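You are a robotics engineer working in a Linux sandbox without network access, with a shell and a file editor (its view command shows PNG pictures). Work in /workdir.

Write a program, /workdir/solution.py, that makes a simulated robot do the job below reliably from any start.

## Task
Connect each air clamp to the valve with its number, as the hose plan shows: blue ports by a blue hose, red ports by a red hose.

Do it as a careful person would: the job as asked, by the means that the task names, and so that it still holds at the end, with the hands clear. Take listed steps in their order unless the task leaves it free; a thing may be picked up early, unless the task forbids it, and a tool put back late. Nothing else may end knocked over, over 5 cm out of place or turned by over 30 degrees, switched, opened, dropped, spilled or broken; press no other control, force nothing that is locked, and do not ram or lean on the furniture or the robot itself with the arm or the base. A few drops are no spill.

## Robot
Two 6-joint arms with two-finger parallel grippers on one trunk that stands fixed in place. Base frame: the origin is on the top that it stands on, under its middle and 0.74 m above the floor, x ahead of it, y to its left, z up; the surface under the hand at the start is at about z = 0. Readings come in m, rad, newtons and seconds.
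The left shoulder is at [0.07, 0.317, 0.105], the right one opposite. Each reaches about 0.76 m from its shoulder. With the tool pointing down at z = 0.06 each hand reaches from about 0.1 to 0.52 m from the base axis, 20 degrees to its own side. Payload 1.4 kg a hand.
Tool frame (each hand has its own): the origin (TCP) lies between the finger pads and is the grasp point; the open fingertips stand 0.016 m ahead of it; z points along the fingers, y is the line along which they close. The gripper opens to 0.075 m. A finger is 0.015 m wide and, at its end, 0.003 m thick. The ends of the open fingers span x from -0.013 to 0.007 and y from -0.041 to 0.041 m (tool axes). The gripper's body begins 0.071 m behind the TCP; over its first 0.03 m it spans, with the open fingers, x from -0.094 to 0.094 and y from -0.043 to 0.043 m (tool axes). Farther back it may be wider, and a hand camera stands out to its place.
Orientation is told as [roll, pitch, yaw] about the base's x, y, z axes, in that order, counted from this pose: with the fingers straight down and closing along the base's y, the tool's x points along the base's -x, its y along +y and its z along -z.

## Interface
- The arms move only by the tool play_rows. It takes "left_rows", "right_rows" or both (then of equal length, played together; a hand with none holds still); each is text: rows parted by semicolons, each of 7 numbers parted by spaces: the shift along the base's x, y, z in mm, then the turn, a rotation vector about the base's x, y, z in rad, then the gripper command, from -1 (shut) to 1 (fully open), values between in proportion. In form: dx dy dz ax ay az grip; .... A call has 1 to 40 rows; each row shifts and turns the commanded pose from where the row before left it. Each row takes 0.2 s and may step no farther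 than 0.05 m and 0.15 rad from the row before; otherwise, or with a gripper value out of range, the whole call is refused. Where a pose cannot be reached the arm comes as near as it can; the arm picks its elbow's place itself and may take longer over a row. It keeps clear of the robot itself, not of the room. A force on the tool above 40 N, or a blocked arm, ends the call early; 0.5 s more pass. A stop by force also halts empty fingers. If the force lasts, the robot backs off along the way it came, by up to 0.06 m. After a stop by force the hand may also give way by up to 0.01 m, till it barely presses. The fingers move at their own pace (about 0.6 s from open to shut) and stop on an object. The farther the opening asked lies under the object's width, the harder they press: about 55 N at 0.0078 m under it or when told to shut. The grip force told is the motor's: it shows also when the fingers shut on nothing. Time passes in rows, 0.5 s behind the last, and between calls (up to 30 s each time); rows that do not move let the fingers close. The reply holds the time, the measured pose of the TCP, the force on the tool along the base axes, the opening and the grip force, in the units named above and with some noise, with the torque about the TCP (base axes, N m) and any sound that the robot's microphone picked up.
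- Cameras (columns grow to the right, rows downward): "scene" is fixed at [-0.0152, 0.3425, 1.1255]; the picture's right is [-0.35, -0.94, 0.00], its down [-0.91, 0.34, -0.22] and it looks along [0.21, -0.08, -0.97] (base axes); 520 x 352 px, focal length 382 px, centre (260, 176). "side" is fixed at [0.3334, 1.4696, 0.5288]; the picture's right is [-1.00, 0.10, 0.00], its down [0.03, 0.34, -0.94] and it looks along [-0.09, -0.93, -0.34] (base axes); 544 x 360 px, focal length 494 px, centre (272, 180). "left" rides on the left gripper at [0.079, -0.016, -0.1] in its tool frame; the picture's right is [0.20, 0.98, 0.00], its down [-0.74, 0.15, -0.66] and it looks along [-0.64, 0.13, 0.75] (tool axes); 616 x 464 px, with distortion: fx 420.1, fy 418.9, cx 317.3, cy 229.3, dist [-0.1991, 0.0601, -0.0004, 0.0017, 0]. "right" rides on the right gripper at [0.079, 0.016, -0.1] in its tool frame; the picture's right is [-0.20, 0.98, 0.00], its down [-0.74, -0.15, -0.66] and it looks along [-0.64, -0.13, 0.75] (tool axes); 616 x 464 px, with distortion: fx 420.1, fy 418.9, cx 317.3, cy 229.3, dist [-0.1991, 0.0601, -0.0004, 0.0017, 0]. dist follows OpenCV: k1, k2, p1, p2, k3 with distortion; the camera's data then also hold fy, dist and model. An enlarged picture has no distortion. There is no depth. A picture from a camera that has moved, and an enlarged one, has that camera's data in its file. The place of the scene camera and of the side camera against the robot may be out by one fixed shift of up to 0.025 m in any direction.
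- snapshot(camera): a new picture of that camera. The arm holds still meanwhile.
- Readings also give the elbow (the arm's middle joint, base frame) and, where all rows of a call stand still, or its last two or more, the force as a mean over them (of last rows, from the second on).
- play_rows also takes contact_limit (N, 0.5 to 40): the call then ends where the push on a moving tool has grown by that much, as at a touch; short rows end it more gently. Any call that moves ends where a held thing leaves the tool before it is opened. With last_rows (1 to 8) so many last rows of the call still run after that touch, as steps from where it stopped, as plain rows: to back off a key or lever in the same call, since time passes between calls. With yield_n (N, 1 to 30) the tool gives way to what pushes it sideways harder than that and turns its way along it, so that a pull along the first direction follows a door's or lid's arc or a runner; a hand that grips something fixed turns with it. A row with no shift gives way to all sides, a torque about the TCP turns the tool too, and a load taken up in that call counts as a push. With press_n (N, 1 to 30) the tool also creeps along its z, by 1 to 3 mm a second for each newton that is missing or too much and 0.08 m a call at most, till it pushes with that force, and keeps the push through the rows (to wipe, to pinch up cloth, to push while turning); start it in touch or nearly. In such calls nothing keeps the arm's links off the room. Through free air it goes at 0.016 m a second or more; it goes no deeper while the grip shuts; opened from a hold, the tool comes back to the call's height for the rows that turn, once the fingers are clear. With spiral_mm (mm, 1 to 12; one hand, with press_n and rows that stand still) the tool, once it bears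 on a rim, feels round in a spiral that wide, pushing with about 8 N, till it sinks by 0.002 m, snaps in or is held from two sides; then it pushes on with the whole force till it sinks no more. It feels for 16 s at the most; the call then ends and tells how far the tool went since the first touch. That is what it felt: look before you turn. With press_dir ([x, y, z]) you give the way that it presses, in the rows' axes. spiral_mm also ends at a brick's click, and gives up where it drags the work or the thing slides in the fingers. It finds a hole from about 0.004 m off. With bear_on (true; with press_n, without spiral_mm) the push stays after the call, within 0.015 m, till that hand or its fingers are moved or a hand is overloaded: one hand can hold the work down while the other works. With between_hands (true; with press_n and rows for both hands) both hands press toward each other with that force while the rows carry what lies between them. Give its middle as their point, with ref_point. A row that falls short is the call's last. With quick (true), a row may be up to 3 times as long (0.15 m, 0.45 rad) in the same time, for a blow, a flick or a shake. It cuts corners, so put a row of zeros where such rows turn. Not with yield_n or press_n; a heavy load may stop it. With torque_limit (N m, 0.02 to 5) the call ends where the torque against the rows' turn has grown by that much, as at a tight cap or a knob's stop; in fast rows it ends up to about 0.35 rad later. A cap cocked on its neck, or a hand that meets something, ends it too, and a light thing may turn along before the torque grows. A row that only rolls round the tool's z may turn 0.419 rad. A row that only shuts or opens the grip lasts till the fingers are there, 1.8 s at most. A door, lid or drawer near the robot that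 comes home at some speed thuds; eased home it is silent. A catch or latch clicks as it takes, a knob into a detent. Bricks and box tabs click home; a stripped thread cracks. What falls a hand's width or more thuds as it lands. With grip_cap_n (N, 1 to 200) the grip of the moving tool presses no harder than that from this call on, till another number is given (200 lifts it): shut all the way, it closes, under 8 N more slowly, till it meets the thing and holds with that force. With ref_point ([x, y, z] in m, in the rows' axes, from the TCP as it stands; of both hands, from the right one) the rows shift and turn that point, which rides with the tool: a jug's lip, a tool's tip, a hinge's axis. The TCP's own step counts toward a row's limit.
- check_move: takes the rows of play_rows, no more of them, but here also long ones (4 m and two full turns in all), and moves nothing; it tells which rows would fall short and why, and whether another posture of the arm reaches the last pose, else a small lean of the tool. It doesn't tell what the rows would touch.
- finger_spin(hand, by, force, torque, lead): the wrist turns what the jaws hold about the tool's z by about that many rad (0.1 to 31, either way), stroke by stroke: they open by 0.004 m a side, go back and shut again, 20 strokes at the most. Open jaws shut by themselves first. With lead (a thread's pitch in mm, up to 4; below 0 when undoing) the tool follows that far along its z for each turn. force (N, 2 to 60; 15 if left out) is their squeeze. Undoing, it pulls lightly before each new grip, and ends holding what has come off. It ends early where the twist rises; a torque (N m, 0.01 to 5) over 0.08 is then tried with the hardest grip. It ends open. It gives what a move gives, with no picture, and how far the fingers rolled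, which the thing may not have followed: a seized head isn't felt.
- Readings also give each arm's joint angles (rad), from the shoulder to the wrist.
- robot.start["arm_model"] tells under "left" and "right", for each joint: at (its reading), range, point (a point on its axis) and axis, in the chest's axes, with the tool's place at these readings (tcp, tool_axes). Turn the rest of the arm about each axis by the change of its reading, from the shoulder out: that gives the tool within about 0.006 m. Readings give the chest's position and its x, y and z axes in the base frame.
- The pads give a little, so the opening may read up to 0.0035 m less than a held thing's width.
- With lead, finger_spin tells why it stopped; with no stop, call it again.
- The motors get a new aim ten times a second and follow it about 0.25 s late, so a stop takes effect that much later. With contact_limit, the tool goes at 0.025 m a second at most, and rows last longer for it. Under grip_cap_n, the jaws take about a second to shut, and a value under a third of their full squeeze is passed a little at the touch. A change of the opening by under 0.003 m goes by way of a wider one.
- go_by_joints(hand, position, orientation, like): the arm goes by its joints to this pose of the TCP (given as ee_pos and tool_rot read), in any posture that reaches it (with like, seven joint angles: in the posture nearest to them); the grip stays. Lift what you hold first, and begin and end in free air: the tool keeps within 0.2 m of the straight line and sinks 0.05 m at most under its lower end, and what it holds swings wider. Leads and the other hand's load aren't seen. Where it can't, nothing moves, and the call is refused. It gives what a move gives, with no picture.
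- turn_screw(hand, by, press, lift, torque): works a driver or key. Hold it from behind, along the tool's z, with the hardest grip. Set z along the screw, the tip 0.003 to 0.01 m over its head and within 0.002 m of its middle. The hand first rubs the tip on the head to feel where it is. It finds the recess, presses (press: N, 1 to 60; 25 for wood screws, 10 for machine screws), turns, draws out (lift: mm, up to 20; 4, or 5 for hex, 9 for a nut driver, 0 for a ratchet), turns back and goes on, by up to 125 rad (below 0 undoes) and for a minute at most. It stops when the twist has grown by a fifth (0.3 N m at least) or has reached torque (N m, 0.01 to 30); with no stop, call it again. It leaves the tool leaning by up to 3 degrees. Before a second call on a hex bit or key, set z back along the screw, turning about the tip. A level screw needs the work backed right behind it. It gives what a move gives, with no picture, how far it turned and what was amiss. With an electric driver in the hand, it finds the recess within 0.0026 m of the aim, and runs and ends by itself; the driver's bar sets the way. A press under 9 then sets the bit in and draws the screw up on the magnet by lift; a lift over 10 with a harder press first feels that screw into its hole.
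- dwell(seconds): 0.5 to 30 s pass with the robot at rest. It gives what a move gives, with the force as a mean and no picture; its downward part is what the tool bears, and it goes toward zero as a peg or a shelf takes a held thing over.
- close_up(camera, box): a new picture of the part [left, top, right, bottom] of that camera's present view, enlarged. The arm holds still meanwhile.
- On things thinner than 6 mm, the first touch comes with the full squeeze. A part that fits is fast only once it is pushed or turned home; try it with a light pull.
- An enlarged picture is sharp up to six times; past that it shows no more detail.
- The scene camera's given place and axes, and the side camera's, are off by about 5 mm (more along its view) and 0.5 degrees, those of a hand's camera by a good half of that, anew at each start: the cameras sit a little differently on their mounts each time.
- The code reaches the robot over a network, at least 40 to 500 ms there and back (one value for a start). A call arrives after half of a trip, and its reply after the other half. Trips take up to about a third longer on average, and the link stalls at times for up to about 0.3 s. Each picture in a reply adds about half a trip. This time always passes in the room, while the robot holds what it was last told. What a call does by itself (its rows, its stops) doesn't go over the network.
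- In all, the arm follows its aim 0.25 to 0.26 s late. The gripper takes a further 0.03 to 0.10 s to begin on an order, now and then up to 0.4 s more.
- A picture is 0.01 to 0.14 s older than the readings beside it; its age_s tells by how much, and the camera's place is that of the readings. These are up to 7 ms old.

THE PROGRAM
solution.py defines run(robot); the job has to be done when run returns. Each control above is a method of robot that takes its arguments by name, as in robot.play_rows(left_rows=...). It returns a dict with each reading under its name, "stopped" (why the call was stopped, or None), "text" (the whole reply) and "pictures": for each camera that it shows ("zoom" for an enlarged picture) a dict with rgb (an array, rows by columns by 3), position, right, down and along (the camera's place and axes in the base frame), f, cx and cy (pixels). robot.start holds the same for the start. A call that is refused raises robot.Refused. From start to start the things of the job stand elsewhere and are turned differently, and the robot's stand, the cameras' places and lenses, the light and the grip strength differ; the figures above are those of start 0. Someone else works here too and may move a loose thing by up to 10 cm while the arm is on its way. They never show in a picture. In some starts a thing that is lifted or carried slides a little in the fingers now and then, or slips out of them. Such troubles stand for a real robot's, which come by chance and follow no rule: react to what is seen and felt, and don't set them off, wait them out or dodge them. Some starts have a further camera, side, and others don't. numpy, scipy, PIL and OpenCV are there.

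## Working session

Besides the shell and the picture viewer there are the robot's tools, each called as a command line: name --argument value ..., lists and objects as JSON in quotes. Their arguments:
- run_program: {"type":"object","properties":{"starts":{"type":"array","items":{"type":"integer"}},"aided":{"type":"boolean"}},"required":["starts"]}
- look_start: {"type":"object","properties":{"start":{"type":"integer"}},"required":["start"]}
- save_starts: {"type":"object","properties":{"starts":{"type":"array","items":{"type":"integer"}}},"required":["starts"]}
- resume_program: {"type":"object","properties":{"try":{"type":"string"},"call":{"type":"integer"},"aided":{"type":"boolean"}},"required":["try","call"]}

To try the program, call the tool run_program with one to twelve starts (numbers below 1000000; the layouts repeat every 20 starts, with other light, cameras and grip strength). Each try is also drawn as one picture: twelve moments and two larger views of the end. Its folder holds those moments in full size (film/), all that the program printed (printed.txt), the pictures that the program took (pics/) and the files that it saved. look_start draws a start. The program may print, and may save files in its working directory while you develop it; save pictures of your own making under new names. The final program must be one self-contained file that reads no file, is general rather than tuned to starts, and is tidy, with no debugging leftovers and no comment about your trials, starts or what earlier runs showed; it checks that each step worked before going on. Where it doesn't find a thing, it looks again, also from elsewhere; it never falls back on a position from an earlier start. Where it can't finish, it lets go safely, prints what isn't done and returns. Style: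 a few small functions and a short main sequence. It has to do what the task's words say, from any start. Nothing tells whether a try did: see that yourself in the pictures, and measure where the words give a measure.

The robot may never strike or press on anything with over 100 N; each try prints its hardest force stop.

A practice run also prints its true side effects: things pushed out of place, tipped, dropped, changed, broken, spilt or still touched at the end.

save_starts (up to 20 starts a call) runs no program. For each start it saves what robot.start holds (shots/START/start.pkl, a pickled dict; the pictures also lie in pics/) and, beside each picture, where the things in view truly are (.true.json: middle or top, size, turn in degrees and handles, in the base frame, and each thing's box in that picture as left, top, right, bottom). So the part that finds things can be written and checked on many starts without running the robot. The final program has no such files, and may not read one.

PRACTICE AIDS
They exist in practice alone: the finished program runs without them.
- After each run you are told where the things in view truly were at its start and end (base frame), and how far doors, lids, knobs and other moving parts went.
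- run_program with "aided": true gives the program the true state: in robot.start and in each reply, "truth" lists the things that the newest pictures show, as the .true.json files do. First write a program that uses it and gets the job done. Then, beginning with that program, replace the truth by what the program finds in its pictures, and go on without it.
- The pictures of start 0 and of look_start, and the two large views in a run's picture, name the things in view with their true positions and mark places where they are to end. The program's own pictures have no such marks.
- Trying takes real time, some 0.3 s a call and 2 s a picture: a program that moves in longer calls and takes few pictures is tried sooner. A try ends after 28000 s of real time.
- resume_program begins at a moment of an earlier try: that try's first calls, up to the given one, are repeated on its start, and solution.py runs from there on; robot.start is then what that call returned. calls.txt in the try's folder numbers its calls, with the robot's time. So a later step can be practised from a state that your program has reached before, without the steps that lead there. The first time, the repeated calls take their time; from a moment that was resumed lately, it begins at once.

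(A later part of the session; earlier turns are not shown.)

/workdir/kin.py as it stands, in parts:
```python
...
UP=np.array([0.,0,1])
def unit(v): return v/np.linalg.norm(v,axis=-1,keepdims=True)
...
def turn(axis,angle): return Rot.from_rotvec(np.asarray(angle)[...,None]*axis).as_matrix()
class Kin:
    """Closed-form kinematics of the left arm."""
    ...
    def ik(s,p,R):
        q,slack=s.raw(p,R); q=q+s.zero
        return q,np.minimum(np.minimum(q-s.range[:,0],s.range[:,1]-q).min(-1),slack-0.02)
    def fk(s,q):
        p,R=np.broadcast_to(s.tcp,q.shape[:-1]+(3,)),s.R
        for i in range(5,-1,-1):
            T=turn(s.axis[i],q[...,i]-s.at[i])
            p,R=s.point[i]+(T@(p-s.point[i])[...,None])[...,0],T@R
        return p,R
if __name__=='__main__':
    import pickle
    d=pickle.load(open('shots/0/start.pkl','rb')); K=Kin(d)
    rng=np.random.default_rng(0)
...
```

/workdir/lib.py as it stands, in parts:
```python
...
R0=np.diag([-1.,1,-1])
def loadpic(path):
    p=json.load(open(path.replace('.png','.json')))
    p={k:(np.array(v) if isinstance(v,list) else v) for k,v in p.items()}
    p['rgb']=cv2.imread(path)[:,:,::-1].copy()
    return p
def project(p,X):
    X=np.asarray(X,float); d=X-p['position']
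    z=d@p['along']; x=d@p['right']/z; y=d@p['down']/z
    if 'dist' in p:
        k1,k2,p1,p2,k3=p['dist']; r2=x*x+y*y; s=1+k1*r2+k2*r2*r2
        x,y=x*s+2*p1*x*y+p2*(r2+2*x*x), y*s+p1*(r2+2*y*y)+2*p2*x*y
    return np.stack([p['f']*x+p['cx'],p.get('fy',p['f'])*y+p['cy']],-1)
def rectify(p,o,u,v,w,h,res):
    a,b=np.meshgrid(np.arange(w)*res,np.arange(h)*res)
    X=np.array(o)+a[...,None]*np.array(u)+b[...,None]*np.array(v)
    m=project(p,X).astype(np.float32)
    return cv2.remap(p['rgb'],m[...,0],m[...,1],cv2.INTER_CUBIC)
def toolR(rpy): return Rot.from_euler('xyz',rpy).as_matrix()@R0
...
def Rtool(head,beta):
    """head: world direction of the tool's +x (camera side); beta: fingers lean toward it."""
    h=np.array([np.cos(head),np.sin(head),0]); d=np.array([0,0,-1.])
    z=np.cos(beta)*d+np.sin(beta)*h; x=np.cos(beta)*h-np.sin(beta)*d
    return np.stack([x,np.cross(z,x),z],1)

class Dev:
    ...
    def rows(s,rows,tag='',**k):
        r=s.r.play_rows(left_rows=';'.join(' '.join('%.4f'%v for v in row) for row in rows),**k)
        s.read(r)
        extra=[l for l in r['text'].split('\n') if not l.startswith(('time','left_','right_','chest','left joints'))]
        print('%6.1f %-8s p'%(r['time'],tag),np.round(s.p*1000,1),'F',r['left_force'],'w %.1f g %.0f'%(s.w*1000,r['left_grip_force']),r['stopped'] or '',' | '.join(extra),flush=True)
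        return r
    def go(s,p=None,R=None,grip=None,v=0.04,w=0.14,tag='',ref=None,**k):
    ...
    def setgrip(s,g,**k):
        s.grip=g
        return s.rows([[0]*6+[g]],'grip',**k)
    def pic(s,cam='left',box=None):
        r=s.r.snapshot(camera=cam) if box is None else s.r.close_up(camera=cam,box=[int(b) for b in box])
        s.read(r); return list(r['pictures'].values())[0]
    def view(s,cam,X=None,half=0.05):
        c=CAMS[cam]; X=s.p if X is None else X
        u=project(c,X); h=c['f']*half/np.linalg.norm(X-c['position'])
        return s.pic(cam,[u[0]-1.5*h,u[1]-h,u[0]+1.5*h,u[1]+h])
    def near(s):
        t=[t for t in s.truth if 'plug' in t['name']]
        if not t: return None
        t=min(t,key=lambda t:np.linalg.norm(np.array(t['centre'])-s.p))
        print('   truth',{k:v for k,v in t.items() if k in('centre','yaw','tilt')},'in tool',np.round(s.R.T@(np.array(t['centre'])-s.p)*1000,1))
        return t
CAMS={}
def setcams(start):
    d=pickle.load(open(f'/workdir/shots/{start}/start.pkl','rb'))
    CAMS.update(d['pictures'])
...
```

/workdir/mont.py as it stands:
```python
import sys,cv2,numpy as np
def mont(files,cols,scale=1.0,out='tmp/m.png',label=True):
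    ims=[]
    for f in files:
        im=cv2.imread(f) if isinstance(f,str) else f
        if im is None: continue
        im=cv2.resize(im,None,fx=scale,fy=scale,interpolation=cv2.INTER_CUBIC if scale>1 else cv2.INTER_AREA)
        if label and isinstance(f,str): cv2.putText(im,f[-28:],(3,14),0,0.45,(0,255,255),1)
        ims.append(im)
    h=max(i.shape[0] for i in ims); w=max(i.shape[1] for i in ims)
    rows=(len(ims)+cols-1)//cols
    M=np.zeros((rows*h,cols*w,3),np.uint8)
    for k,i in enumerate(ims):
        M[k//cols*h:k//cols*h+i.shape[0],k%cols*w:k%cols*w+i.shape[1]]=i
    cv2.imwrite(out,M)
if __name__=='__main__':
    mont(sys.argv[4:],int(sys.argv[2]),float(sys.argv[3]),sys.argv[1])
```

```bash
cd /workdir; cat >> lib.py <<'E'

from kin import *
def pose(head,lean,tilt=0.):
    head,lean,tilt=np.broadcast_arrays(head,lean,tilt)
    return turn(UP,head-np.pi)@turn(np.array([1.,0,0]),tilt)@turn(np.array([0,1.,0]),lean)@R0
HULL=np.array([[0,0,0.016],[-0.094,0.04,-0.05],[-0.094,-0.04,-0.05],[0.1,-0.016,-0.1]])
class Dev2(Dev):
    def __init__(s,robot,first=None):
        Dev.__init__(s,robot); st=first or robot.start
        s.K=Kin(st); c=st['pictures']['left']; R=toolR(st['left_tool_rot'])
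        s.camp=R.T@(c['position']-st['left_ee_pos']); s.camR=R.T@np.stack([c['right'],c['down'],c['along']],1)
    def travel(s,p,R,grip=None,v=0.04,tag='travel'):
        if grip is not None: s.grip=grip
        q0,q1=s.K.ik(s.p,s.R)[0],s.K.ik(np.array(p),R)[0]
        for n in range(1,41):
            P,Rs=s.K.fk(q0+np.linspace(0,1,n+1)[:,None]*(q1-q0))
            d=np.diff(P,axis=0); rv=Rot.from_matrix(Rs[1:]@Rs[:-1].transpose(0,2,1)).as_rotvec()
            if np.linalg.norm(d,axis=1).max()<v and np.linalg.norm(rv,axis=1).max()<0.145: break
        return s.rows(np.c_[d*1000,rv,np.full(n,s.grip)],tag)
    def look_at(s,X,dist=0.33,floor=0.14):
        h,b,g=np.radians(np.mgrid[0:360:15,-20:41:10,-30:31:15].reshape(3,-1))
        R=pose(h,b,g); ray=R@(s.camR@unit(np.array([0,-0.25,1])))
        p=np.array(X)-dist*ray-R@s.camp
        q,m=s.K.ik(p,R); q0=s.K.ik(s.p,s.R)[0]
        low=(p[:,None]+HULL@R.transpose(0,2,1))[...,2].min(1)
        score=-ray[:,2]-0.03*np.abs(q-q0).max(1)-10*(m<0.05)-10*(low<floor)
        k=score.argmax(); print('look',np.degrees([h[k],b[k],g[k]]).round(),round(score[k],2))
        s.travel(p[k],R[k]); return s.pic()
E
python3 -c "
from lib import *
print(np.abs(pose(1.0,0.3)-Rtool(1.0,0.3)).max())"
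cat > solution.py <<'E'
import sys; sys.path.insert(0,'/workdir')
from lib import *
import lib, builtins
rad=np.radians
def run(robot):
    log=open('log.txt','w'); lib.print=lambda *a,**k: builtins.print(*a,file=log,flush=True)
    CAMS.update(robot.start['pictures']); D=Dev2(robot)
    D.go(D.p+[0,0,0.03],grip=-1)
    for X in [(0.17,0.5,0),(0.42,0.55,0),(0.36,0.25,0),(0.42,-0.05,0),(0.17,0.02,0)]:
        D.look_at(X)
    D.view('scene',np.array([0.37,0.25,0.04]),half=0.2)
E
```

```text
2.220446049250313e-16
```

run_program --starts '[0,1,9,12]'

```text
start 0: the program ran to its end; ended at 17 s after 12 calls; force stops 0; side effects: none; picture: runs/009_start0/film.png
truly, at the start (base frame, m): blue clamp hose middle [0.164, 0.512, 0.003]; blue hose plug middle [0.128, 0.403, 0.007], turned 172.0 degrees; blue hose plug middle [0.168, 0.398, 0.007], turned 172.0 degrees; red clamp hose middle [0.336, 0.607, 0.003]; red hose plug middle [0.293, 0.501, 0.007], turned 165.0 degrees; red hose plug middle [0.333, 0.493, 0.007], turned 169.0 degrees; blue clamp hose middle [0.402, 0.596, 0.003]; blue hose plug middle [0.386, 0.484, 0.007], turned 178.0 degrees; blue hose plug middle [0.424, 0.482, 0.007], turned -177.0 degrees; red clamp hose middle [0.52, 0.646, 0.003]; red hose plug middle [0.472, 0.542, 0.007], turned 165.0 degrees; red hose plug middle [0.511, 0.532, 0.007], turned 165.0 degrees; blue clamp hose middle [0.209, -0.124, 0.003]; blue hose plug middle [0.162, -0.021, 0.007], turned 16.0 degrees; blue hose plug middle [0.2, -0.008, 0.007], turned 15.0 degrees; red clamp hose middle [0.294, -0.137, 0.003]
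truly, at the end (base frame, m): blue clamp hose middle [0.164, 0.512, 0.003]; blue hose plug middle [0.128, 0.403, 0.007], turned 172.0 degrees; blue hose plug middle [0.168, 0.398, 0.007], turned 172.0 degrees; red clamp hose middle [0.336, 0.607, 0.003]; red hose plug middle [0.293, 0.501, 0.007], turned 165.0 degrees; red hose plug middle [0.333, 0.493, 0.007], turned 169.0 degrees; blue clamp hose middle [0.402, 0.596, 0.003]; blue hose plug middle [0.386, 0.484, 0.007], turned 178.0 degrees; blue hose plug middle [0.424, 0.482, 0.007], turned -177.0 degrees; red clamp hose middle [0.52, 0.646, 0.003]; red hose plug middle [0.472, 0.542, 0.007], turned 165.0 degrees; red hose plug middle [0.511, 0.532, 0.007], turned 165.0 degrees; blue clamp hose middle [0.209, -0.124, 0.003]; blue hose plug middle [0.162, -0.021, 0.007], turned 16.0 degrees; blue hose plug middle [0.2, -0.008, 0.007], turned 15.0 degrees; red clamp hose middle [0.294, -0.137, 0.003]

start 1: the program ran to its end; ended at 15 s after 12 calls; force stops 0; side effects: none; picture: runs/009_start1/film.png
truly, at the start (base frame, m): blue clamp hose middle [0.193, 0.622, 0.003]; blue hose plug middle [0.148, 0.516, 0.007], turned 167.0 degrees; blue hose plug middle [0.187, 0.507, 0.007], turned 167.0 degrees; red clamp hose middle [0.38, 0.618, 0.004]; red hose plug middle [0.303, 0.532, 0.007], turned 153.0 degrees; red hose plug middle [0.34, 0.51, 0.007], turned 147.0 degrees; blue clamp hose middle [0.392, 0.64, 0.005]; blue hose plug middle [0.393, 0.524, 0.007], turned -171.0 degrees; blue hose plug middle [0.432, 0.534, 0.007], turned -168.0 degrees; red clamp hose middle [0.51, 0.636, 0.003]; red hose plug middle [0.487, 0.524, 0.007], turned 178.0 degrees; red hose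 plug middle [0.527, 0.523, 0.007], turned 178.0 degrees; blue clamp hose middle [0.182, 0.022, 0.003]; blue hose plug middle [0.097, 0.099, 0.007], turned 38.0 degrees; blue hose plug middle [0.129, 0.123, 0.007], turned 38.0 degrees; red clamp hose middle [0.336, -0.107, 0.003]
truly, at the end (base frame, m): blue clamp hose middle [0.193, 0.622, 0.003]; blue hose plug middle [0.148, 0.516, 0.007], turned 167.0 degrees; blue hose plug middle [0.187, 0.507, 0.007], turned 167.0 degrees; red clamp hose middle [0.38, 0.618, 0.004]; red hose plug middle [0.303, 0.532, 0.007], turned 153.0 degrees; red hose plug middle [0.34, 0.51, 0.007], turned 147.0 degrees; blue clamp hose middle [0.392, 0.64, 0.005]; blue hose plug middle [0.393, 0.524, 0.007], turned -171.0 degrees; blue hose plug middle [0.432, 0.534, 0.007], turned -168.0 degrees; red clamp hose middle [0.51, 0.636, 0.003]; red hose plug middle [0.487, 0.524, 0.007], turned 178.0 degrees; red hose plug middle [0.527, 0.523, 0.007], turned 178.0 degrees; blue clamp hose middle [0.182, 0.022, 0.003]; blue hose plug middle [0.097, 0.099, 0.007], turned 38.0 degrees; blue hose plug middle [0.129, 0.123, 0.007], turned 38.0 degrees; red clamp hose middle [0.336, -0.107, 0.003]

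start 9: the program ran to its end; ended at 16 s after 12 calls; force stops 0; side effects: none; picture: runs/009_start9/film.png
truly, at the start (base frame, m): blue clamp hose middle [0.191, 0.509, 0.003]; blue hose plug middle [0.108, 0.43, 0.007], turned 144.0 degrees; blue hose plug middle [0.14, 0.406, 0.007], turned 144.0 degrees; red clamp hose middle [0.265, 0.63, 0.003]; red hose plug middle [0.28, 0.516, 0.007], turned -162.0 degrees; red hose plug middle [0.319, 0.528, 0.007], turned -162.0 degrees; blue clamp hose middle [0.372, 0.656, 0.011]; blue hose plug middle [0.359, 0.542, 0.007], turned 2.0 degrees; blue hose plug middle [0.399, 0.547, 0.007], turned 8.0 degrees; red clamp hose middle [0.434, 0.618, 0.003]; red hose plug middle [0.453, 0.506, 0.007], turned -163.0 degrees; red hose plug middle [0.491, 0.518, 0.007], turned -160.0 degrees; blue clamp hose middle [0.179, -0.13, 0.003]; blue hose plug middle [0.198, -0.017, 0.007], turned -19.0 degrees; blue hose plug middle [0.235, -0.03, 0.007], turned -19.0 degrees; red clamp hose middle [0.354, -0.111, 0.003]
truly, at the end (base frame, m): blue clamp hose middle [0.191, 0.509, 0.003]; blue hose plug middle [0.108, 0.43, 0.007], turned 144.0 degrees; blue hose plug middle [0.14, 0.406, 0.007], turned 144.0 degrees; red clamp hose middle [0.265, 0.63, 0.003]; red hose plug middle [0.28, 0.516, 0.007], turned -162.0 degrees; red hose plug middle [0.319, 0.528, 0.007], turned -162.0 degrees; blue clamp hose middle [0.372, 0.656, 0.011]; blue hose plug middle [0.359, 0.542, 0.007], turned 2.0 degrees; blue hose plug middle [0.399, 0.547, 0.007], turned 8.0 degrees; red clamp hose middle [0.434, 0.618, 0.003]; red hose plug middle [0.453, 0.506, 0.007], turned -163.0 degrees; red hose plug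 middle [0.491, 0.518, 0.007], turned -160.0 degrees; blue clamp hose middle [0.179, -0.13, 0.003]; blue hose plug middle [0.198, -0.017, 0.007], turned -19.0 degrees; blue hose plug middle [0.235, -0.03, 0.007], turned -19.0 degrees; red clamp hose middle [0.354, -0.111, 0.003]

start 12: the program ran to its end; ended at 18 s after 12 calls; force stops 0; side effects: none; picture: runs/009_start12/film.png
truly, at the start (base frame, m): blue clamp hose middle [0.159, 0.475, 0.003]; blue hose plug middle [0.153, 0.361, 0.007], turned 167.0 degrees; red clamp hose middle [0.299, 0.642, 0.003]; red hose plug middle [0.28, 0.529, 0.007], turned -180.0 degrees; red hose plug middle [0.32, 0.529, 0.007], turned -180.0 degrees; blue clamp hose middle [0.443, 0.626, 0.003]; blue hose plug middle [0.384, 0.526, 0.007], turned 160.0 degrees; blue hose plug middle [0.422, 0.514, 0.007], turned 162.0 degrees; red clamp hose middle [0.46, 0.655, 0.005]; red hose plug middle [0.486, 0.538, 0.007], turned -160.0 degrees; red hose plug middle [0.527, 0.568, 0.007], turned -159.0 degrees; blue clamp hose middle [0.26, -0.112, 0.003]; blue hose plug middle [0.183, -0.026, 0.007], turned 33.0 degrees; blue hose plug middle [0.218, -0.008, 0.007], turned 29.0 degrees; red clamp hose middle [0.325, -0.132, 0.005]; red hose plug middle [0.298, -0.021, 0.007], turned 7.0 degrees
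truly, at the end (base frame, m): blue clamp hose middle [0.159, 0.475, 0.003]; blue hose plug middle [0.114, 0.37, 0.007], turned 167.0 degrees; blue hose plug middle [0.153, 0.361, 0.007], turned 167.0 degrees; red clamp hose middle [0.299, 0.642, 0.003]; red hose plug middle [0.28, 0.529, 0.007], turned -180.0 degrees; red hose plug middle [0.32, 0.529, 0.007], turned -180.0 degrees; blue clamp hose middle [0.443, 0.626, 0.003]; blue hose plug middle [0.384, 0.526, 0.007], turned 160.0 degrees; blue hose plug middle [0.422, 0.514, 0.007], turned 162.0 degrees; red clamp hose middle [0.46, 0.655, 0.005]; red hose plug middle [0.486, 0.538, 0.007], turned -160.0 degrees; red hose plug middle [0.527, 0.568, 0.007], turned -159.0 degrees; blue clamp hose middle [0.26, -0.112, 0.003]; blue hose plug middle [0.183, -0.026, 0.007], turned 33.0 degrees; blue hose plug middle [0.218, -0.008, 0.007], turned 29.0 degrees; red clamp hose middle [0.325, -0.132, 0.005]
```

```bash
cd /workdir; ls -d runs/* | tail -4; cat runs/*9_start0/log.txt; python3 mont.py tmp/a.png 6 0.5 $(for d in $(ls -d runs/* | tail -4); do ls $d/pics/*.png | grep -v /000_; done)
```

```text
runs/009_start0
runs/009_start1
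runs/009_start12
runs/009_start9
   1.4          p [159.6 539.5 165. ] F [-1.4, -0.9, -1.3] w 0.0 g 43  
look [345.  20. -15.] 0.91
   6.0 travel   p [156.2 463.6 203.2] F [0.2, 0.8, 1.3] w 0.0 g 42  
look [345.  30.   0.] 0.97
   8.9 travel   p [386.5 573.9 202.3] F [-1.7, -2.1, -1.4] w 0.0 g 42  
look [300.  30.   0.] 0.98
  11.4 travel   p [355.4 292.  203.5] F [1.3, 1.3, 0.6] w 0.0 g 42  
look [240.  30. -15.] 0.96
  14.5 travel   p [403.9   0.6 197.8] F [-3.7, 0.9, -2.1] w 0.0 g 42  
look [240.  30.   0.] 0.97
  16.6 travel   p [201.3  42.9 204.7] F [1.7, -1.3, 1.4] w 0.0 g 42  
```

View /workdir/tmp/a.png

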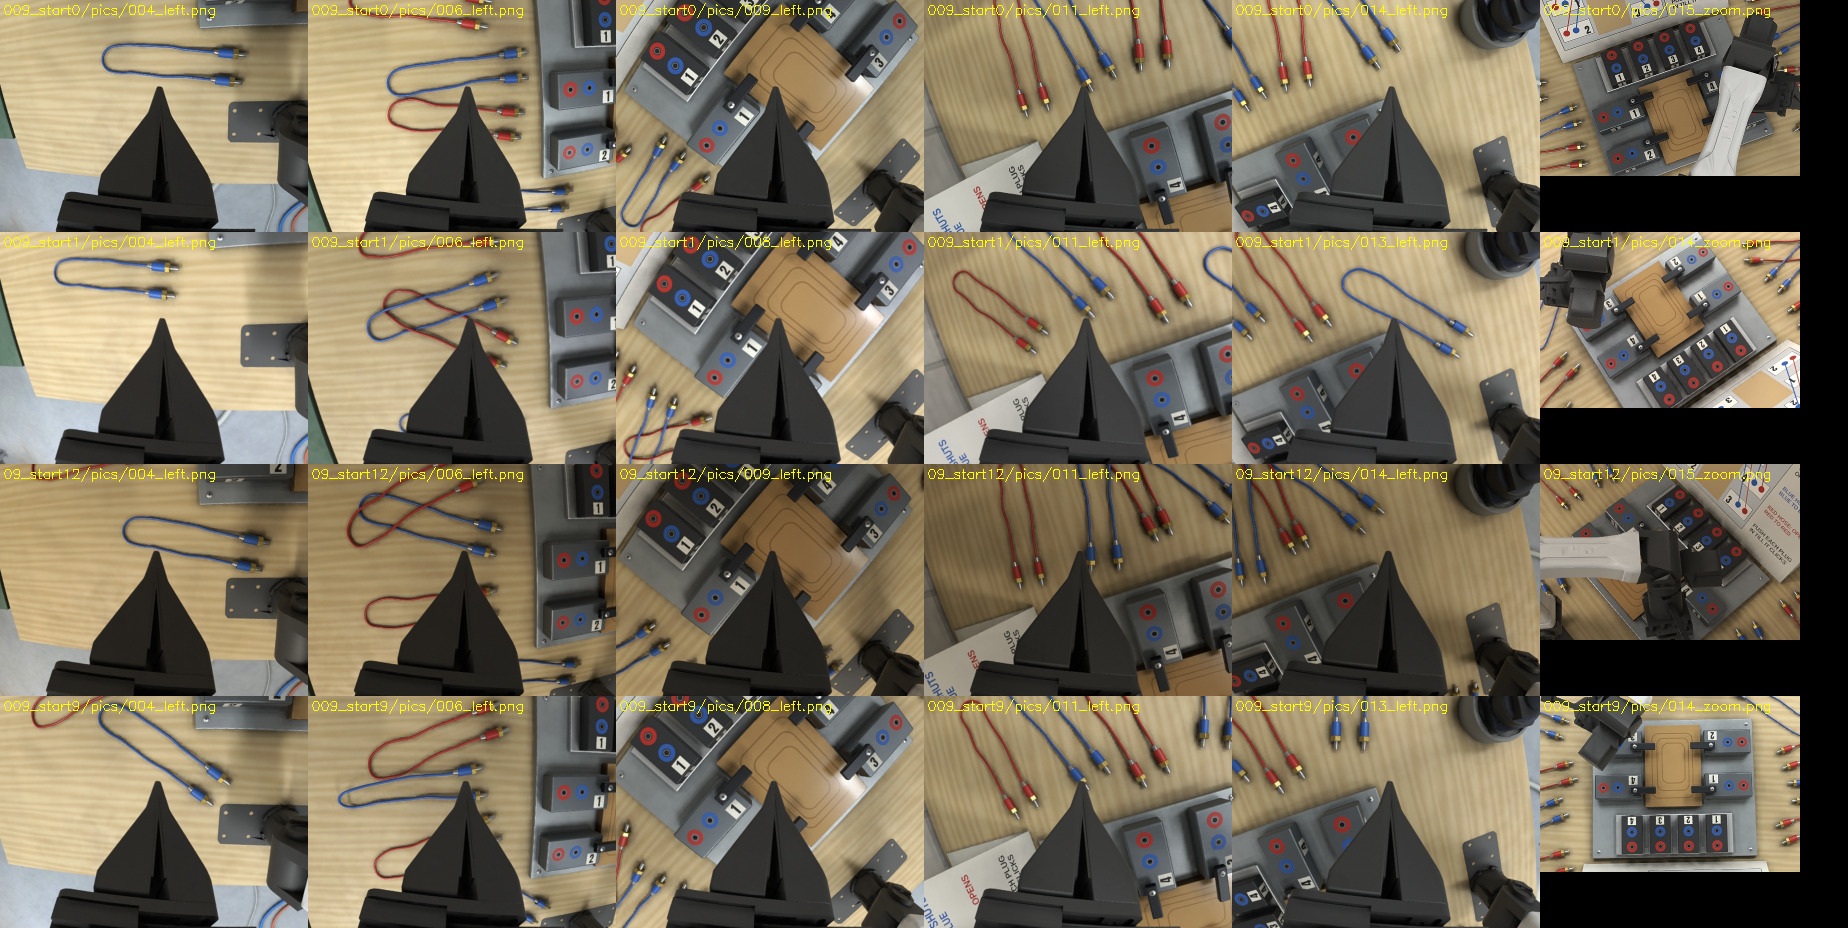

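```bash
cd /workdir; cat > ba.py <<'E'
from lib import *
import glob
from scipy.optimize import least_squares
from scipy import ndimage as ndi
def tint(rgb):
    f=rgb.astype(np.float32); r,g,b=f[...,0],f[...,1],f[...,2]
    return {'r':(r-np.maximum(g,b))/(r+10),'b':(b-np.maximum(r,g*0.9))/(b+10)}
def layout(a):
    pitch,xb,xr,cx1,cx2,yb,yr,zv,zc=a
    P=[];C=[]
    for i in range(4):
        for x,c in((xb,'b'),(xr,'r')): P.append([x,(1.5-i)*pitch,zv]);C.append(c)
    for x,s in((cx1,1),(cx2,1),(cx2,-1),(cx1,-1)):
        for y,c in((yb,'b'),(yr,'r')): P.append([x,s*y,zc]);C.append(c)
    return np.array(P),C
a0=np.array([0.065,0.112,0.146,0.01,-0.09,0.129,0.162,0.04,0.04])
def rings(p):
    res=0.0005; o=np.array([0.15,0.0,0.04])
    im=rectify(p,o,[1,0,0],[0,1,0],800,1000,res); T=tint(im); out=[]
    for c in 'rb':
        m=(T[c]>(0.4 if c=='r' else 0.3)).astype(np.uint8)
        cs,h=cv2.findContours(m,cv2.RETR_CCOMP,cv2.CHAIN_APPROX_NONE)
        for k,cn in enumerate(cs):
            if h[0][k][3]<0 and h[0][k][2]>=0 and len(cn)>60:
                e=cv2.fitEllipse(cn); A=cv2.contourArea(cn)
                if abs(A/(np.pi*e[1][0]*e[1][1]/4)-1)<0.01 and 36<e[1][0]<56 and e[1][1]/e[1][0]<1.2:
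                    X=o+[e[0][0]*res,e[0][1]*res,0]
                    out.append((c,X,project(p,X),np.mean(e[1])*res))
    return out
obs=[];pics=[]
P0,C=layout(a0); starts=[0,1,9,12]
files=[(k,f) for k,s in enumerate(starts) for f in sorted(glob.glob(f'runs/009_start{s}/pics/*.png')) if '/000_' not in f]+[(0,f'runs/002_start0/pics/00{i}_zoom.png') for i in (1,3,6)]
for k,f in files:
    p=loadpic(f); r=rings(p)
    if len(r)<4: continue
    W=P0+[0.35,0.25,0]; best=None
    for c,X,u,d in r:
        for j in range(16):
            sh=X-W[j]
            if C[j]!=c or np.linalg.norm(sh)>0.05: continue
            m=[(min((np.linalg.norm(W[i]+sh-X2),i) for i in range(16) if C[i]==c2),u2) for c2,X2,u2,_ in r]
            sc=sum(min(e[0],0.02) for e,_ in m)
            if best is None or sc<best[0]: best=sc,m,sh
    if best is None: continue
    m=[(i,u) for (e,i),u in best[1] if e<0.02]
    print(f[5:],len(r),len(m),(best[2]*1000).round(),'dia',np.round(np.median([x[3] for x in r])*1000,1))
    obs+=[(len(pics),k,i,u) for i,u in m]; pics.append((f,p))
def moved(p,x):
    q=dict(p); R=Rot.from_rotvec(x[:3]).as_matrix()
    for k in('right','down','along'): q[k]=R@p[k]
    q['position']=p['position']+x[3:]; return q
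def res(x):
    P,_=layout(x[:9]); pl=x[9:21].reshape(4,3); cs=x[21:].reshape(-1,6); out=[]
    qs=[moved(p,c) for (f,p),c in zip(pics,cs)]
    for n,k,i,u in obs: out+=list((project(qs[n],turn(UP,pl[k,2])@P[i]+[0.35+pl[k,0],0.25+pl[k,1],0])-u)/0.3)
    for (f,p),c in zip(pics,cs): out+=list(c/([0.04]*3+[0.008]*3 if 'left' in f else [0.006]*3+[0.005]*3))
    out.append((x[3]-0.01)/1e-4)
    return np.array(out)
x=np.r_[a0,np.zeros(12+6*len(pics))]
s=least_squares(res,x,loss='soft_l1',x_scale=0.01); x=s.x
print((x[:9]*1000).round(2)); print((x[9:21].reshape(4,3)*1000).round(1)); print('rms',np.sqrt(np.mean(s.fun[:2*len(obs)]**2))*0.3)
for (f,p),c in zip(pics,x[21:].reshape(-1,6)): print(f[9:],np.degrees(c[:3]).round(1),(c[3:]*1000).round(1))
E
python3 ba.py
python3 - <<'E'
from lib import *
from mont import mont
ims=[]
for i in range(20):
    d=pickle.load(open(f'shots/{i}/start.pkl','rb'))['pictures']
    p=d['scene'] if d['scene']['position'][2]>1 else d['side']
    im=rectify(p,[0.56,0.47,0.04],[0,-1,0],[-1,0,0],300,270,0.0015).copy()
    for X in [(0.496,0.3475),(0.496,0.1525),(0.26,0.412),(0.26,0.088)]:
        cv2.circle(im,(int((0.47-X[1])/0.0015),int((0.56-X[0])/0.0015)),2,(0,255,0),-1)
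    ims.append(im[:,:,::-1].copy())
mont(ims,5,1,'tmp/a.png')
E
```

```text
009_start0/pics/006_left.png 5 5 [ 10. -13.   0.] dia 23.5
009_start0/pics/009_left.png 8 8 [ 4. -4.  0.] dia 23.3
009_start0/pics/014_left.png 4 4 [-0.  5.  0.] dia 22.5
009_start0/pics/015_zoom.png 12 12 [0. 3. 0.] dia 24.6
009_start1/pics/006_left.png 4 4 [  5. -33.   0.] dia 25.0
009_start1/pics/008_left.png 8 8 [ -1. -11.   0.] dia 23.5
009_start1/pics/013_left.png 4 4 [-7. 14.  0.] dia 22.3
009_start1/pics/014_zoom.png 14 14 [16. -4.  0.] dia 24.3
009_start9/pics/006_left.png 6 6 [-1. -1.  0.] dia 22.9
009_start9/pics/008_left.png 7 7 [16. -3.  0.] dia 23.6
009_start9/pics/011_left.png 4 4 [13.  4.  0.] dia 22.6
009_start9/pics/013_left.png 4 4 [ 13. -13.   0.] dia 23.5
009_start9/pics/014_zoom.png 14 14 [14.  6.  0.] dia 23.8
009_start12/pics/006_left.png 6 6 [ 3. -1.  0.] dia 23.1
009_start12/pics/009_left.png 8 8 [6. 3. 0.] dia 23.0
009_start12/pics/011_left.png 4 4 [6. 7. 0.] dia 22.5
009_start12/pics/014_left.png 4 4 [14.  5.  0.] dia 23.3
009_start12/pics/015_zoom.png 12 12 [-8.  3.  0.] dia 24.6
002_start0/pics/001_zoom.png 16 16 [-0.  3.  0.] dia 24.0
002_start0/pics/003_zoom.png 8 8 [-0.  3.  0.] dia 23.8
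002_start0/pics/006_zoom.png 12 12 [ -5. -29.   0.] dia 24.5
[ 64.35 111.44 144.61  10.   -90.57 127.65 160.84  48.05  48.01]
[[-0.6  0.4 -0.1]
 [16.9  0.8  3.5]
 [ 5.2 -0.1  2.7]
 [ 7.1 -0.6 -2.6]]
rms 0.04252925147282948
start0/pics/006_left.png [ 1.3  0.1 -0.9] [-8.5 -1.9  4.3]
start0/pics/009_left.png [ 1.7 -1.1 -0.9] [-12.3  -5.5   5.4]
start0/pics/014_left.png [ 0.4 -2.5 -0.8] [-16.2  -4.4   3.2]
start0/pics/015_zoom.png [-0.2 -0.   0.1] [ 1.3 -0.4 -1. ]
start1/pics/006_left.png [ 3.4 -0.8 -1.7] [ 3.3 -0.5  2.4]
start1/pics/008_left.png [ 3.  -3.1 -1.7] [-0.5 -4.   2.9]
start1/pics/013_left.png [-0.7 -4.6 -1.7] [-4.6 -5.5  0.6]
start1/pics/014_zoom.png [0.2 0.  0.1] [ 0.6  4.6 -5. ]
start9/pics/006_left.png [-1.6  1.2  2.9] [-0.2  8.  -1.6]
start9/pics/008_left.png [0.2 1.8 2.9] [ 2.6  3.6 -0.2]
start9/pics/011_left.png [1.7 0.8 2.8] [ 2.4 -4.9  1.2]
start9/pics/013_left.png [ 2.2 -0.1  2.9] [ 0.9 -2.8 -3.5]
start9/pics/014_zoom.png [-0.2  0.3 -0.2] [-2.4 -0.8  6.5]
start12/pics/006_left.png [-0.9 -1.3  0. ] [-2.2  1.8  4.1]
start12/pics/009_left.png [-0.8 -0.9  0.1] [-3.6 -0.3  5.6]
start12/pics/011_left.png [-0.3  0.1  0. ] [-2.3 -2.   2. ]
start12/pics/014_left.png [-0.2 -0.3  0.2] [-5.1 -1.1  1.4]
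start12/pics/015_zoom.png [-0.  -0.3 -0.1] [12.7  0.6 -6.3]
start0/pics/001_zoom.png [-0.3 -0.1  0.1] [ 1.2  0.6 -1.6]
start0/pics/003_zoom.png [-0.2 -0.1  0.2] [ 1.2 -0.4 -1. ]
start0/pics/006_zoom.png [-0.1  0.2  0. ] [ 7.   7.5 -3.1]
```

View /workdir/tmp/a.png

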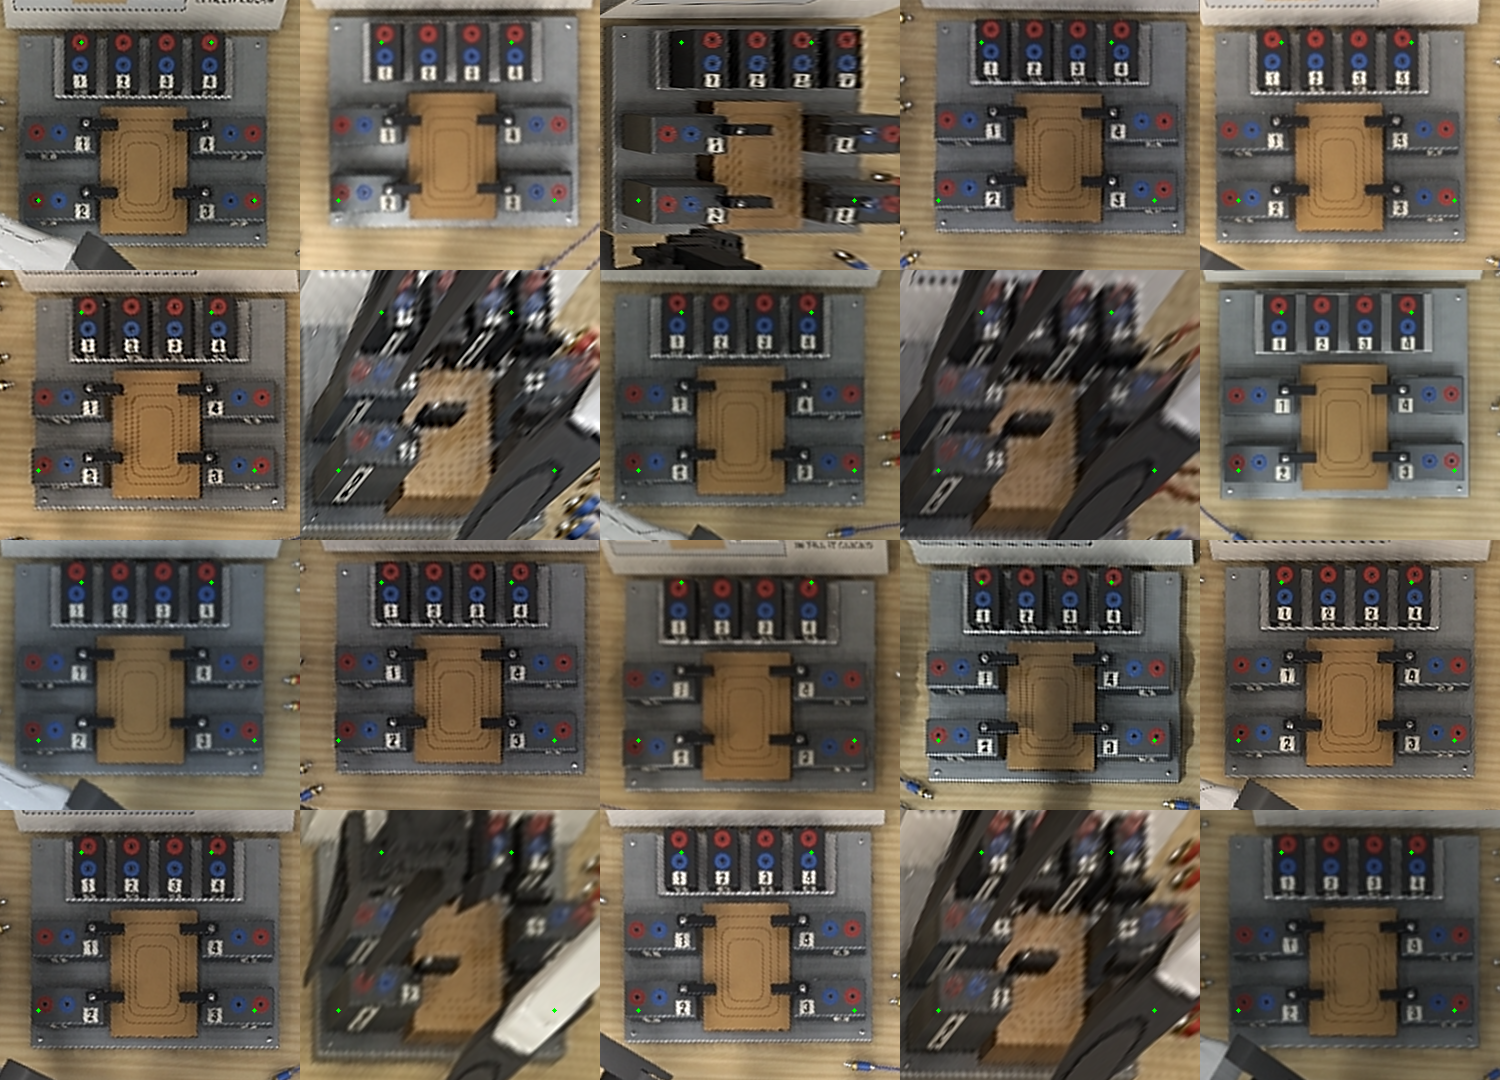

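```bash
cd /workdir; cat > pf.py <<'E'
from lib import *
from scipy.optimize import least_squares
from scipy.ndimage import map_coordinates
def channels(rgb,colour):
    r,g,b=cv2.split(cv2.GaussianBlur(rgb.astype(np.float32),(0,0),0.8))
    if colour=='red': return r-1.4*g,(r-np.maximum(g,b))/(r+12)-0.12
    return b-0.6*(r+g),(b-np.maximum(r,0.9*g))/(b+12)
def sample(im,uv): return map_coordinates(im,[uv[...,1],uv[...,0]],order=1,mode='nearest')
def outline(c,a,eye,H=0.01,Rr=0.0065,fil=0.0004):
    """points and outward directions on the visible outline of the sleeve"""
    v=eye-c; along=dot(v,a); n=unit(v-a*along); t=np.cross(a,n)
    k=Rr/np.linalg.norm(v-a*along)
    s=np.linspace(-0.85,0.85,12)[:,None]*H
    P=[c+s*a+Rr*(k*n+sg*np.sqrt(1-k*k)*t) for sg in(1,-1)]; N=[np.tile(sg*t,(12,1)) for sg in(1,-1)]; T=[np.tile(a,(12,1))]*2
    w=np.linspace(-1.1,1.1,14)[:,None]
    rim=np.cos(w)*n+np.sin(w)*t
    P.append(c+H*a+Rr*rim); N.append(np.tile(a,(14,1))); T.append(np.cross(a,rim))
    if along<-H: rim=-rim
    P.append(c-H*a+(Rr-fil)*rim); N.append(np.tile(-a,(14,1))); T.append(np.cross(a,rim))
    return np.vstack(P),np.vstack(N),np.vstack(T)
def edges(pic,lin,tint,P,N,T,reach):
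    u=project(pic,P); tg=unit(project(pic,P+1e-4*T)-u); n=tg[:,::-1]*[1,-1]
    n*=np.sign(dot(n,project(pic,P+1e-4*N)-u))[:,None]
    d=np.arange(-reach-4,reach+4.1,0.5); uv=u[:,None]+d[:,None]*n[:,None]
    L,C=sample(lin,uv),sample(tint,uv)
    drop=(L[:,6:-10]-L[:,10:-6]); ok=(C[:,:-16]>0.22)&(C[:,16:]<0.2)
    sc=drop*ok; k=sc.argmax(1).clip(1,sc.shape[1]-2); i=np.arange(len(u))
    l,m,r=drop[i,k-1],drop[i,k],drop[i,k+1]
    off=d[8:-8][k]+0.25*((l-r)/np.minimum(l-2*m+r,-1e-6)).clip(-1,1)
    return u+off[:,None]*n,n,sc[i,k]>3
def fit(pic,colour,c,a,H=0.01,show=None):
    lin,tint=channels(pic['rgb'],colour); eye=pic['position']
    px=pic['f']/np.linalg.norm(c-eye)/1000
    for reach in(5,3,2,1,0.6,0.6):
        e,n,ok=edges(pic,lin,tint,*outline(c,a,eye,H),max(2,round(reach*px)))
        def res(x):
            P=outline(c+x[:3]/1000,unit(a+x[3:]/50),eye,H)[0]
            return np.r_[(dot(project(pic,P)-e,n)/px/(0.15*reach))[ok],x/15]
        s=least_squares(res,np.zeros(6),loss='cauchy',max_nfev=15); x=s.x
        c,a=c+x[:3]/1000,unit(a+x[3:]/50)
    r=s.fun[:-6]*0.09
    if show is not None:
        for p in project(pic,outline(c,a,eye,H)[0]): cv2.circle(show,tuple(int(v) for v in p.round()),1,(0,255,0),-1)
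        for p in e[ok]: cv2.circle(show,tuple(int(v) for v in p.round()),1,(255,0,255),-1)
        v=unit(np.cross(a,eye-c))
        for s_,r_ in((0.029,0.003),(0.017,0.0075),(-0.018,0.003)):
            w=np.linspace(0,6.3,30)[:,None]
            cv2.polylines(show,[project(pic,c+s_*a+r_*(np.cos(w)*v+np.sin(w)*np.cross(a,v))).round().astype(np.int32)],False,(0,255,255))
    return c,a,(np.abs(r)<0.15).sum(),np.median(np.abs(r))
if __name__=='__main__':
    import glob
    from mont import mont
    st=pickle.load(open('shots/0/start.pkl','rb')); c=st['pictures']['left']; R=toolR(st['left_tool_rot'])
    camp=R.T@(c['position']-st['left_ee_pos']); camR=R.T@np.stack([c['right'],c['down'],c['along']],1)
    ims=[]
    for f,phi,x,z in [('005_start0/pics/019',70,0,12),('005_start0/pics/021',70,0,12),('006_start0/pics/038',75,0,12),('008_start0/pics/043',74,0,12),('008_start0/pics/052',59,0,12),('008_start0/pics/054',45,0,12),('008_start0/pics/057',22,-3,14),('008_start0/pics/061',22,-3,14)]:
        p=loadpic('runs/'+f+'_zoom.png'); p.update(position=camp,right=camR[:,0],down=camR[:,1],along=camR[:,2])
        for H in (0.009,0.0095,0.01):
            show=p['rgb'][:,:,::-1].copy()
            c,a,n,r=fit(p,'blue',np.array([x,0,z])/1000,np.array([np.sin(np.radians(phi)),0,np.cos(np.radians(phi))]),H,show)
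            print(f,phi,H,(c*1000).round(1),'phi %.1f out %.1f'%(np.degrees(np.arctan2(a[0],a[2])),np.degrees(a[1])),n,round(r,3))
        ims.append(show[:,180:480])
    mont(ims,6,1,'tmp/a.png')
E
python3 pf.py
```

```text
005_start0/pics/019 70 0.009 [10.8 -1.  -3.6] phi 80.2 out -2.9 25 0.105
005_start0/pics/019 70 0.0095 [10.7 -1.  -2.6] phi 85.1 out -3.1 22 0.136
005_start0/pics/019 70 0.01 [10.9 -1.  -2.4] phi 89.2 out -3.4 21 0.114
005_start0/pics/021 70 0.009 [ 3.  -0.2  5.2] phi 66.9 out -0.4 29 0.058
005_start0/pics/021 70 0.0095 [ 0.6 -0.   9. ] phi 70.6 out 0.2 32 0.042
005_start0/pics/021 70 0.01 [-5.3  0.5 16.6] phi 66.8 out 1.4 31 0.062
006_start0/pics/038 75 0.009 [ 1.2 -0.2  7.7] phi 68.9 out 1.0 38 0.085
006_start0/pics/038 75 0.0095 [ 1.2 -0.   8.7] phi 75.7 out -0.2 41 0.046
006_start0/pics/038 75 0.01 [1.  0.1 9.5] phi 80.9 out -1.1 36 0.058
008_start0/pics/043 74 0.009 [ 1.7 -0.2  7.4] phi 69.4 out 1.1 29 0.086
008_start0/pics/043 74 0.0095 [ 1.5 -0.1  8.4] phi 75.1 out 0.6 36 0.042
008_start0/pics/043 74 0.01 [1.7 0.  8.7] phi 80.5 out -0.3 28 0.048
008_start0/pics/052 59 0.009 [ 2.1 -0.6  7.1] phi 58.4 out 3.9 22 0.118
008_start0/pics/052 59 0.0095 [ 0.6 -0.   9.7] phi 62.9 out 0.6 32 0.05
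008_start0/pics/052 59 0.01 [-0.3  0.3 11.8] phi 69.2 out -0.3 27 0.069
008_start0/pics/054 45 0.009 [-0.7  0.3 11.8] phi 40.4 out -1.0 28 0.086
008_start0/pics/054 45 0.0095 [-1.8  0.4 13.2] phi 45.3 out -1.2 35 0.066
008_start0/pics/054 45 0.01 [-2.4  0.5 14.1] phi 50.9 out -0.5 41 0.079
008_start0/pics/057 22 0.009 [-17.2   3.3  36.7] phi 23.0 out -2.3 25 0.065
008_start0/pics/057 22 0.0095 [-18.4   3.5  38.1] phi 34.2 out -4.6 26 0.071
008_start0/pics/057 22 0.01 [-17.8   3.5  37.1] phi 45.1 out -6.0 22 0.062
008_start0/pics/061 22 0.009 [-19.6   3.6  39.6] phi 27.5 out -2.9 24 0.056
008_start0/pics/061 22 0.0095 [-23.1   4.1  44.6] phi 30.6 out -3.2 24 0.058
008_start0/pics/061 22 0.01 [-23.4   4.1  44.4] phi 32.3 out -3.1 23 0.07
```

View /workdir/tmp/a.png

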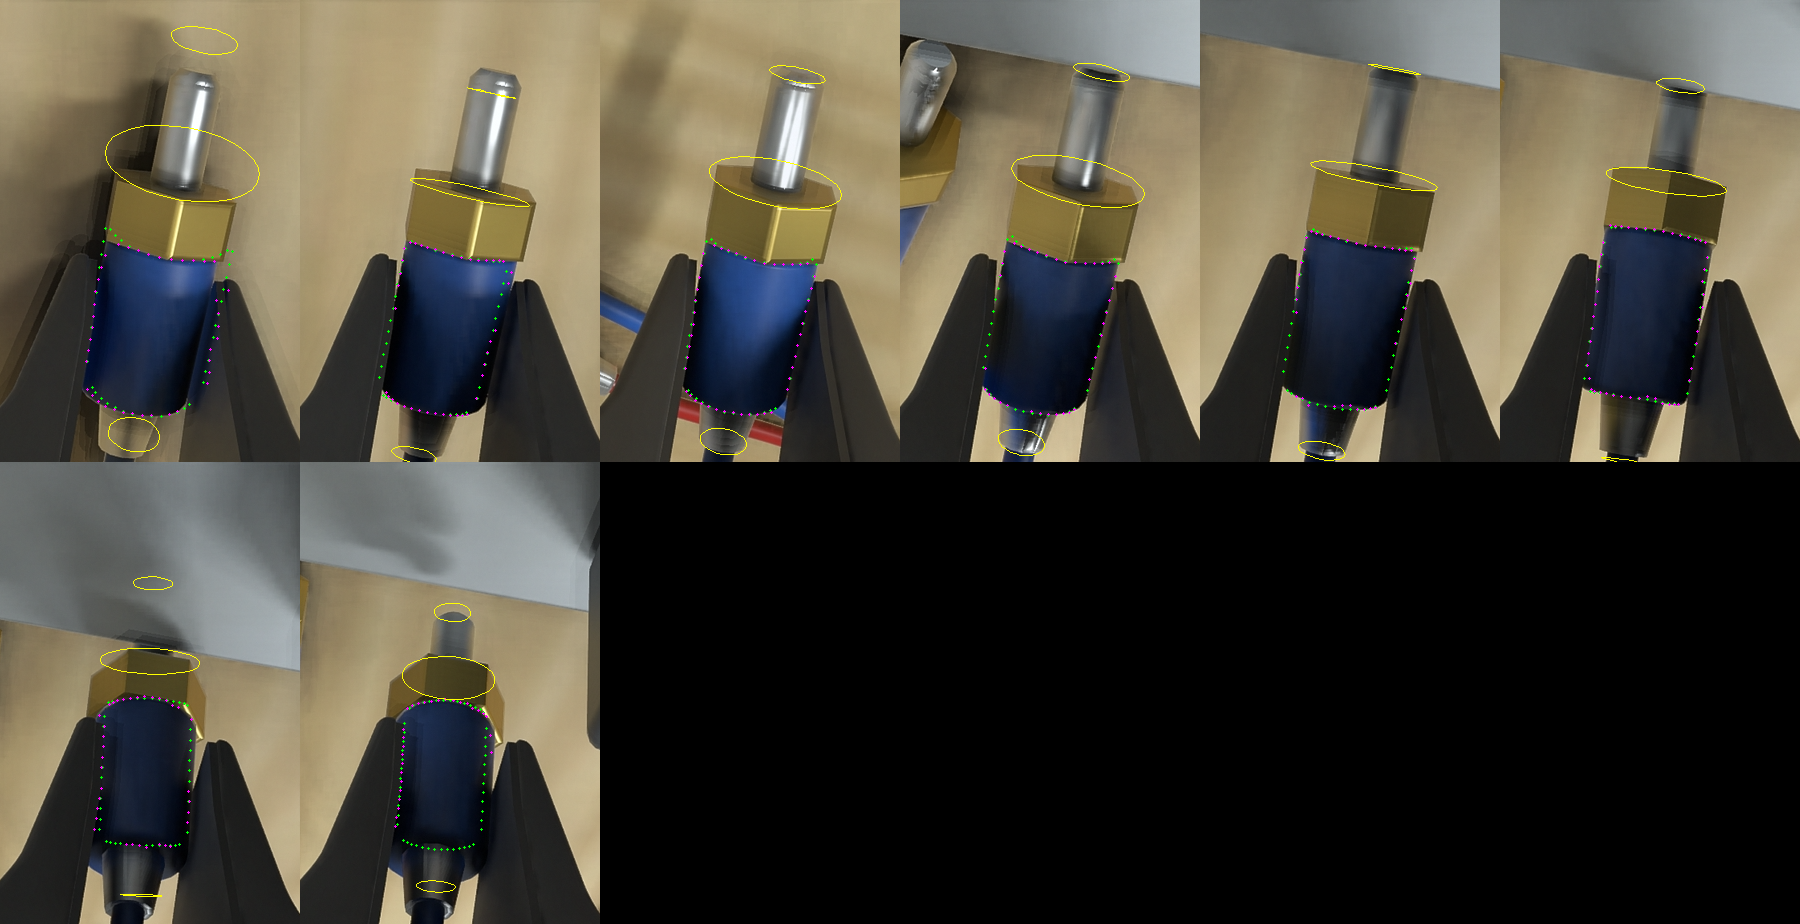

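```bash
cd /workdir; tail -2 runs/008_start0/calls.txt; cat > solution.py <<'E'
import sys; sys.path.insert(0,'/workdir')
from lib import *
rad=np.radians
def run(robot):
    setcams(0); D=Dev2(robot,pickle.load(open('/workdir/shots/0/start.pkl','rb'))); D.grip=-1
    port=np.array([0.3594,0.3774,0.05])
    D.setgrip(-1,grip_cap_n=200)
    D.go(D.p+[0,0,0.06])
    R=Rtool(rad(180),rad(-21)); C=np.array([-0.003,0,0.021])
    D.travel(port+[0,0,0.05]-R@C,R); D.pic(); t=D.near()
    D.go(D.p+port+[0,0,0.032]-t['centre'],v=0.01); D.pic('left',[200,30,440,210]); t=D.near()
    D.view('side',port+[0,0,0.02],half=0.04)
    D.go(D.p+(port-t['centre'])*[1,1,0]); D.pic('left',[200,30,440,210]); t=D.near()
    D.go(D.p+[0,0,-0.03],contact_limit=8); D.pic('left',[200,30,440,210]); t=D.near()
    D.view('side',port+[0,0,0.02],half=0.04)
    D.rows([[0]*6+[-1]]*3,'spiral',press_n=20,spiral_mm=5,press_dir=[0,0,-1]); D.pic('left',[200,30,440,210]); t=D.near()
    D.view('side',port+[0,0,0.02],half=0.04); D.pic('side')
E
```

```text
50 43.6 s close_up
51 43.9 s close_up
```

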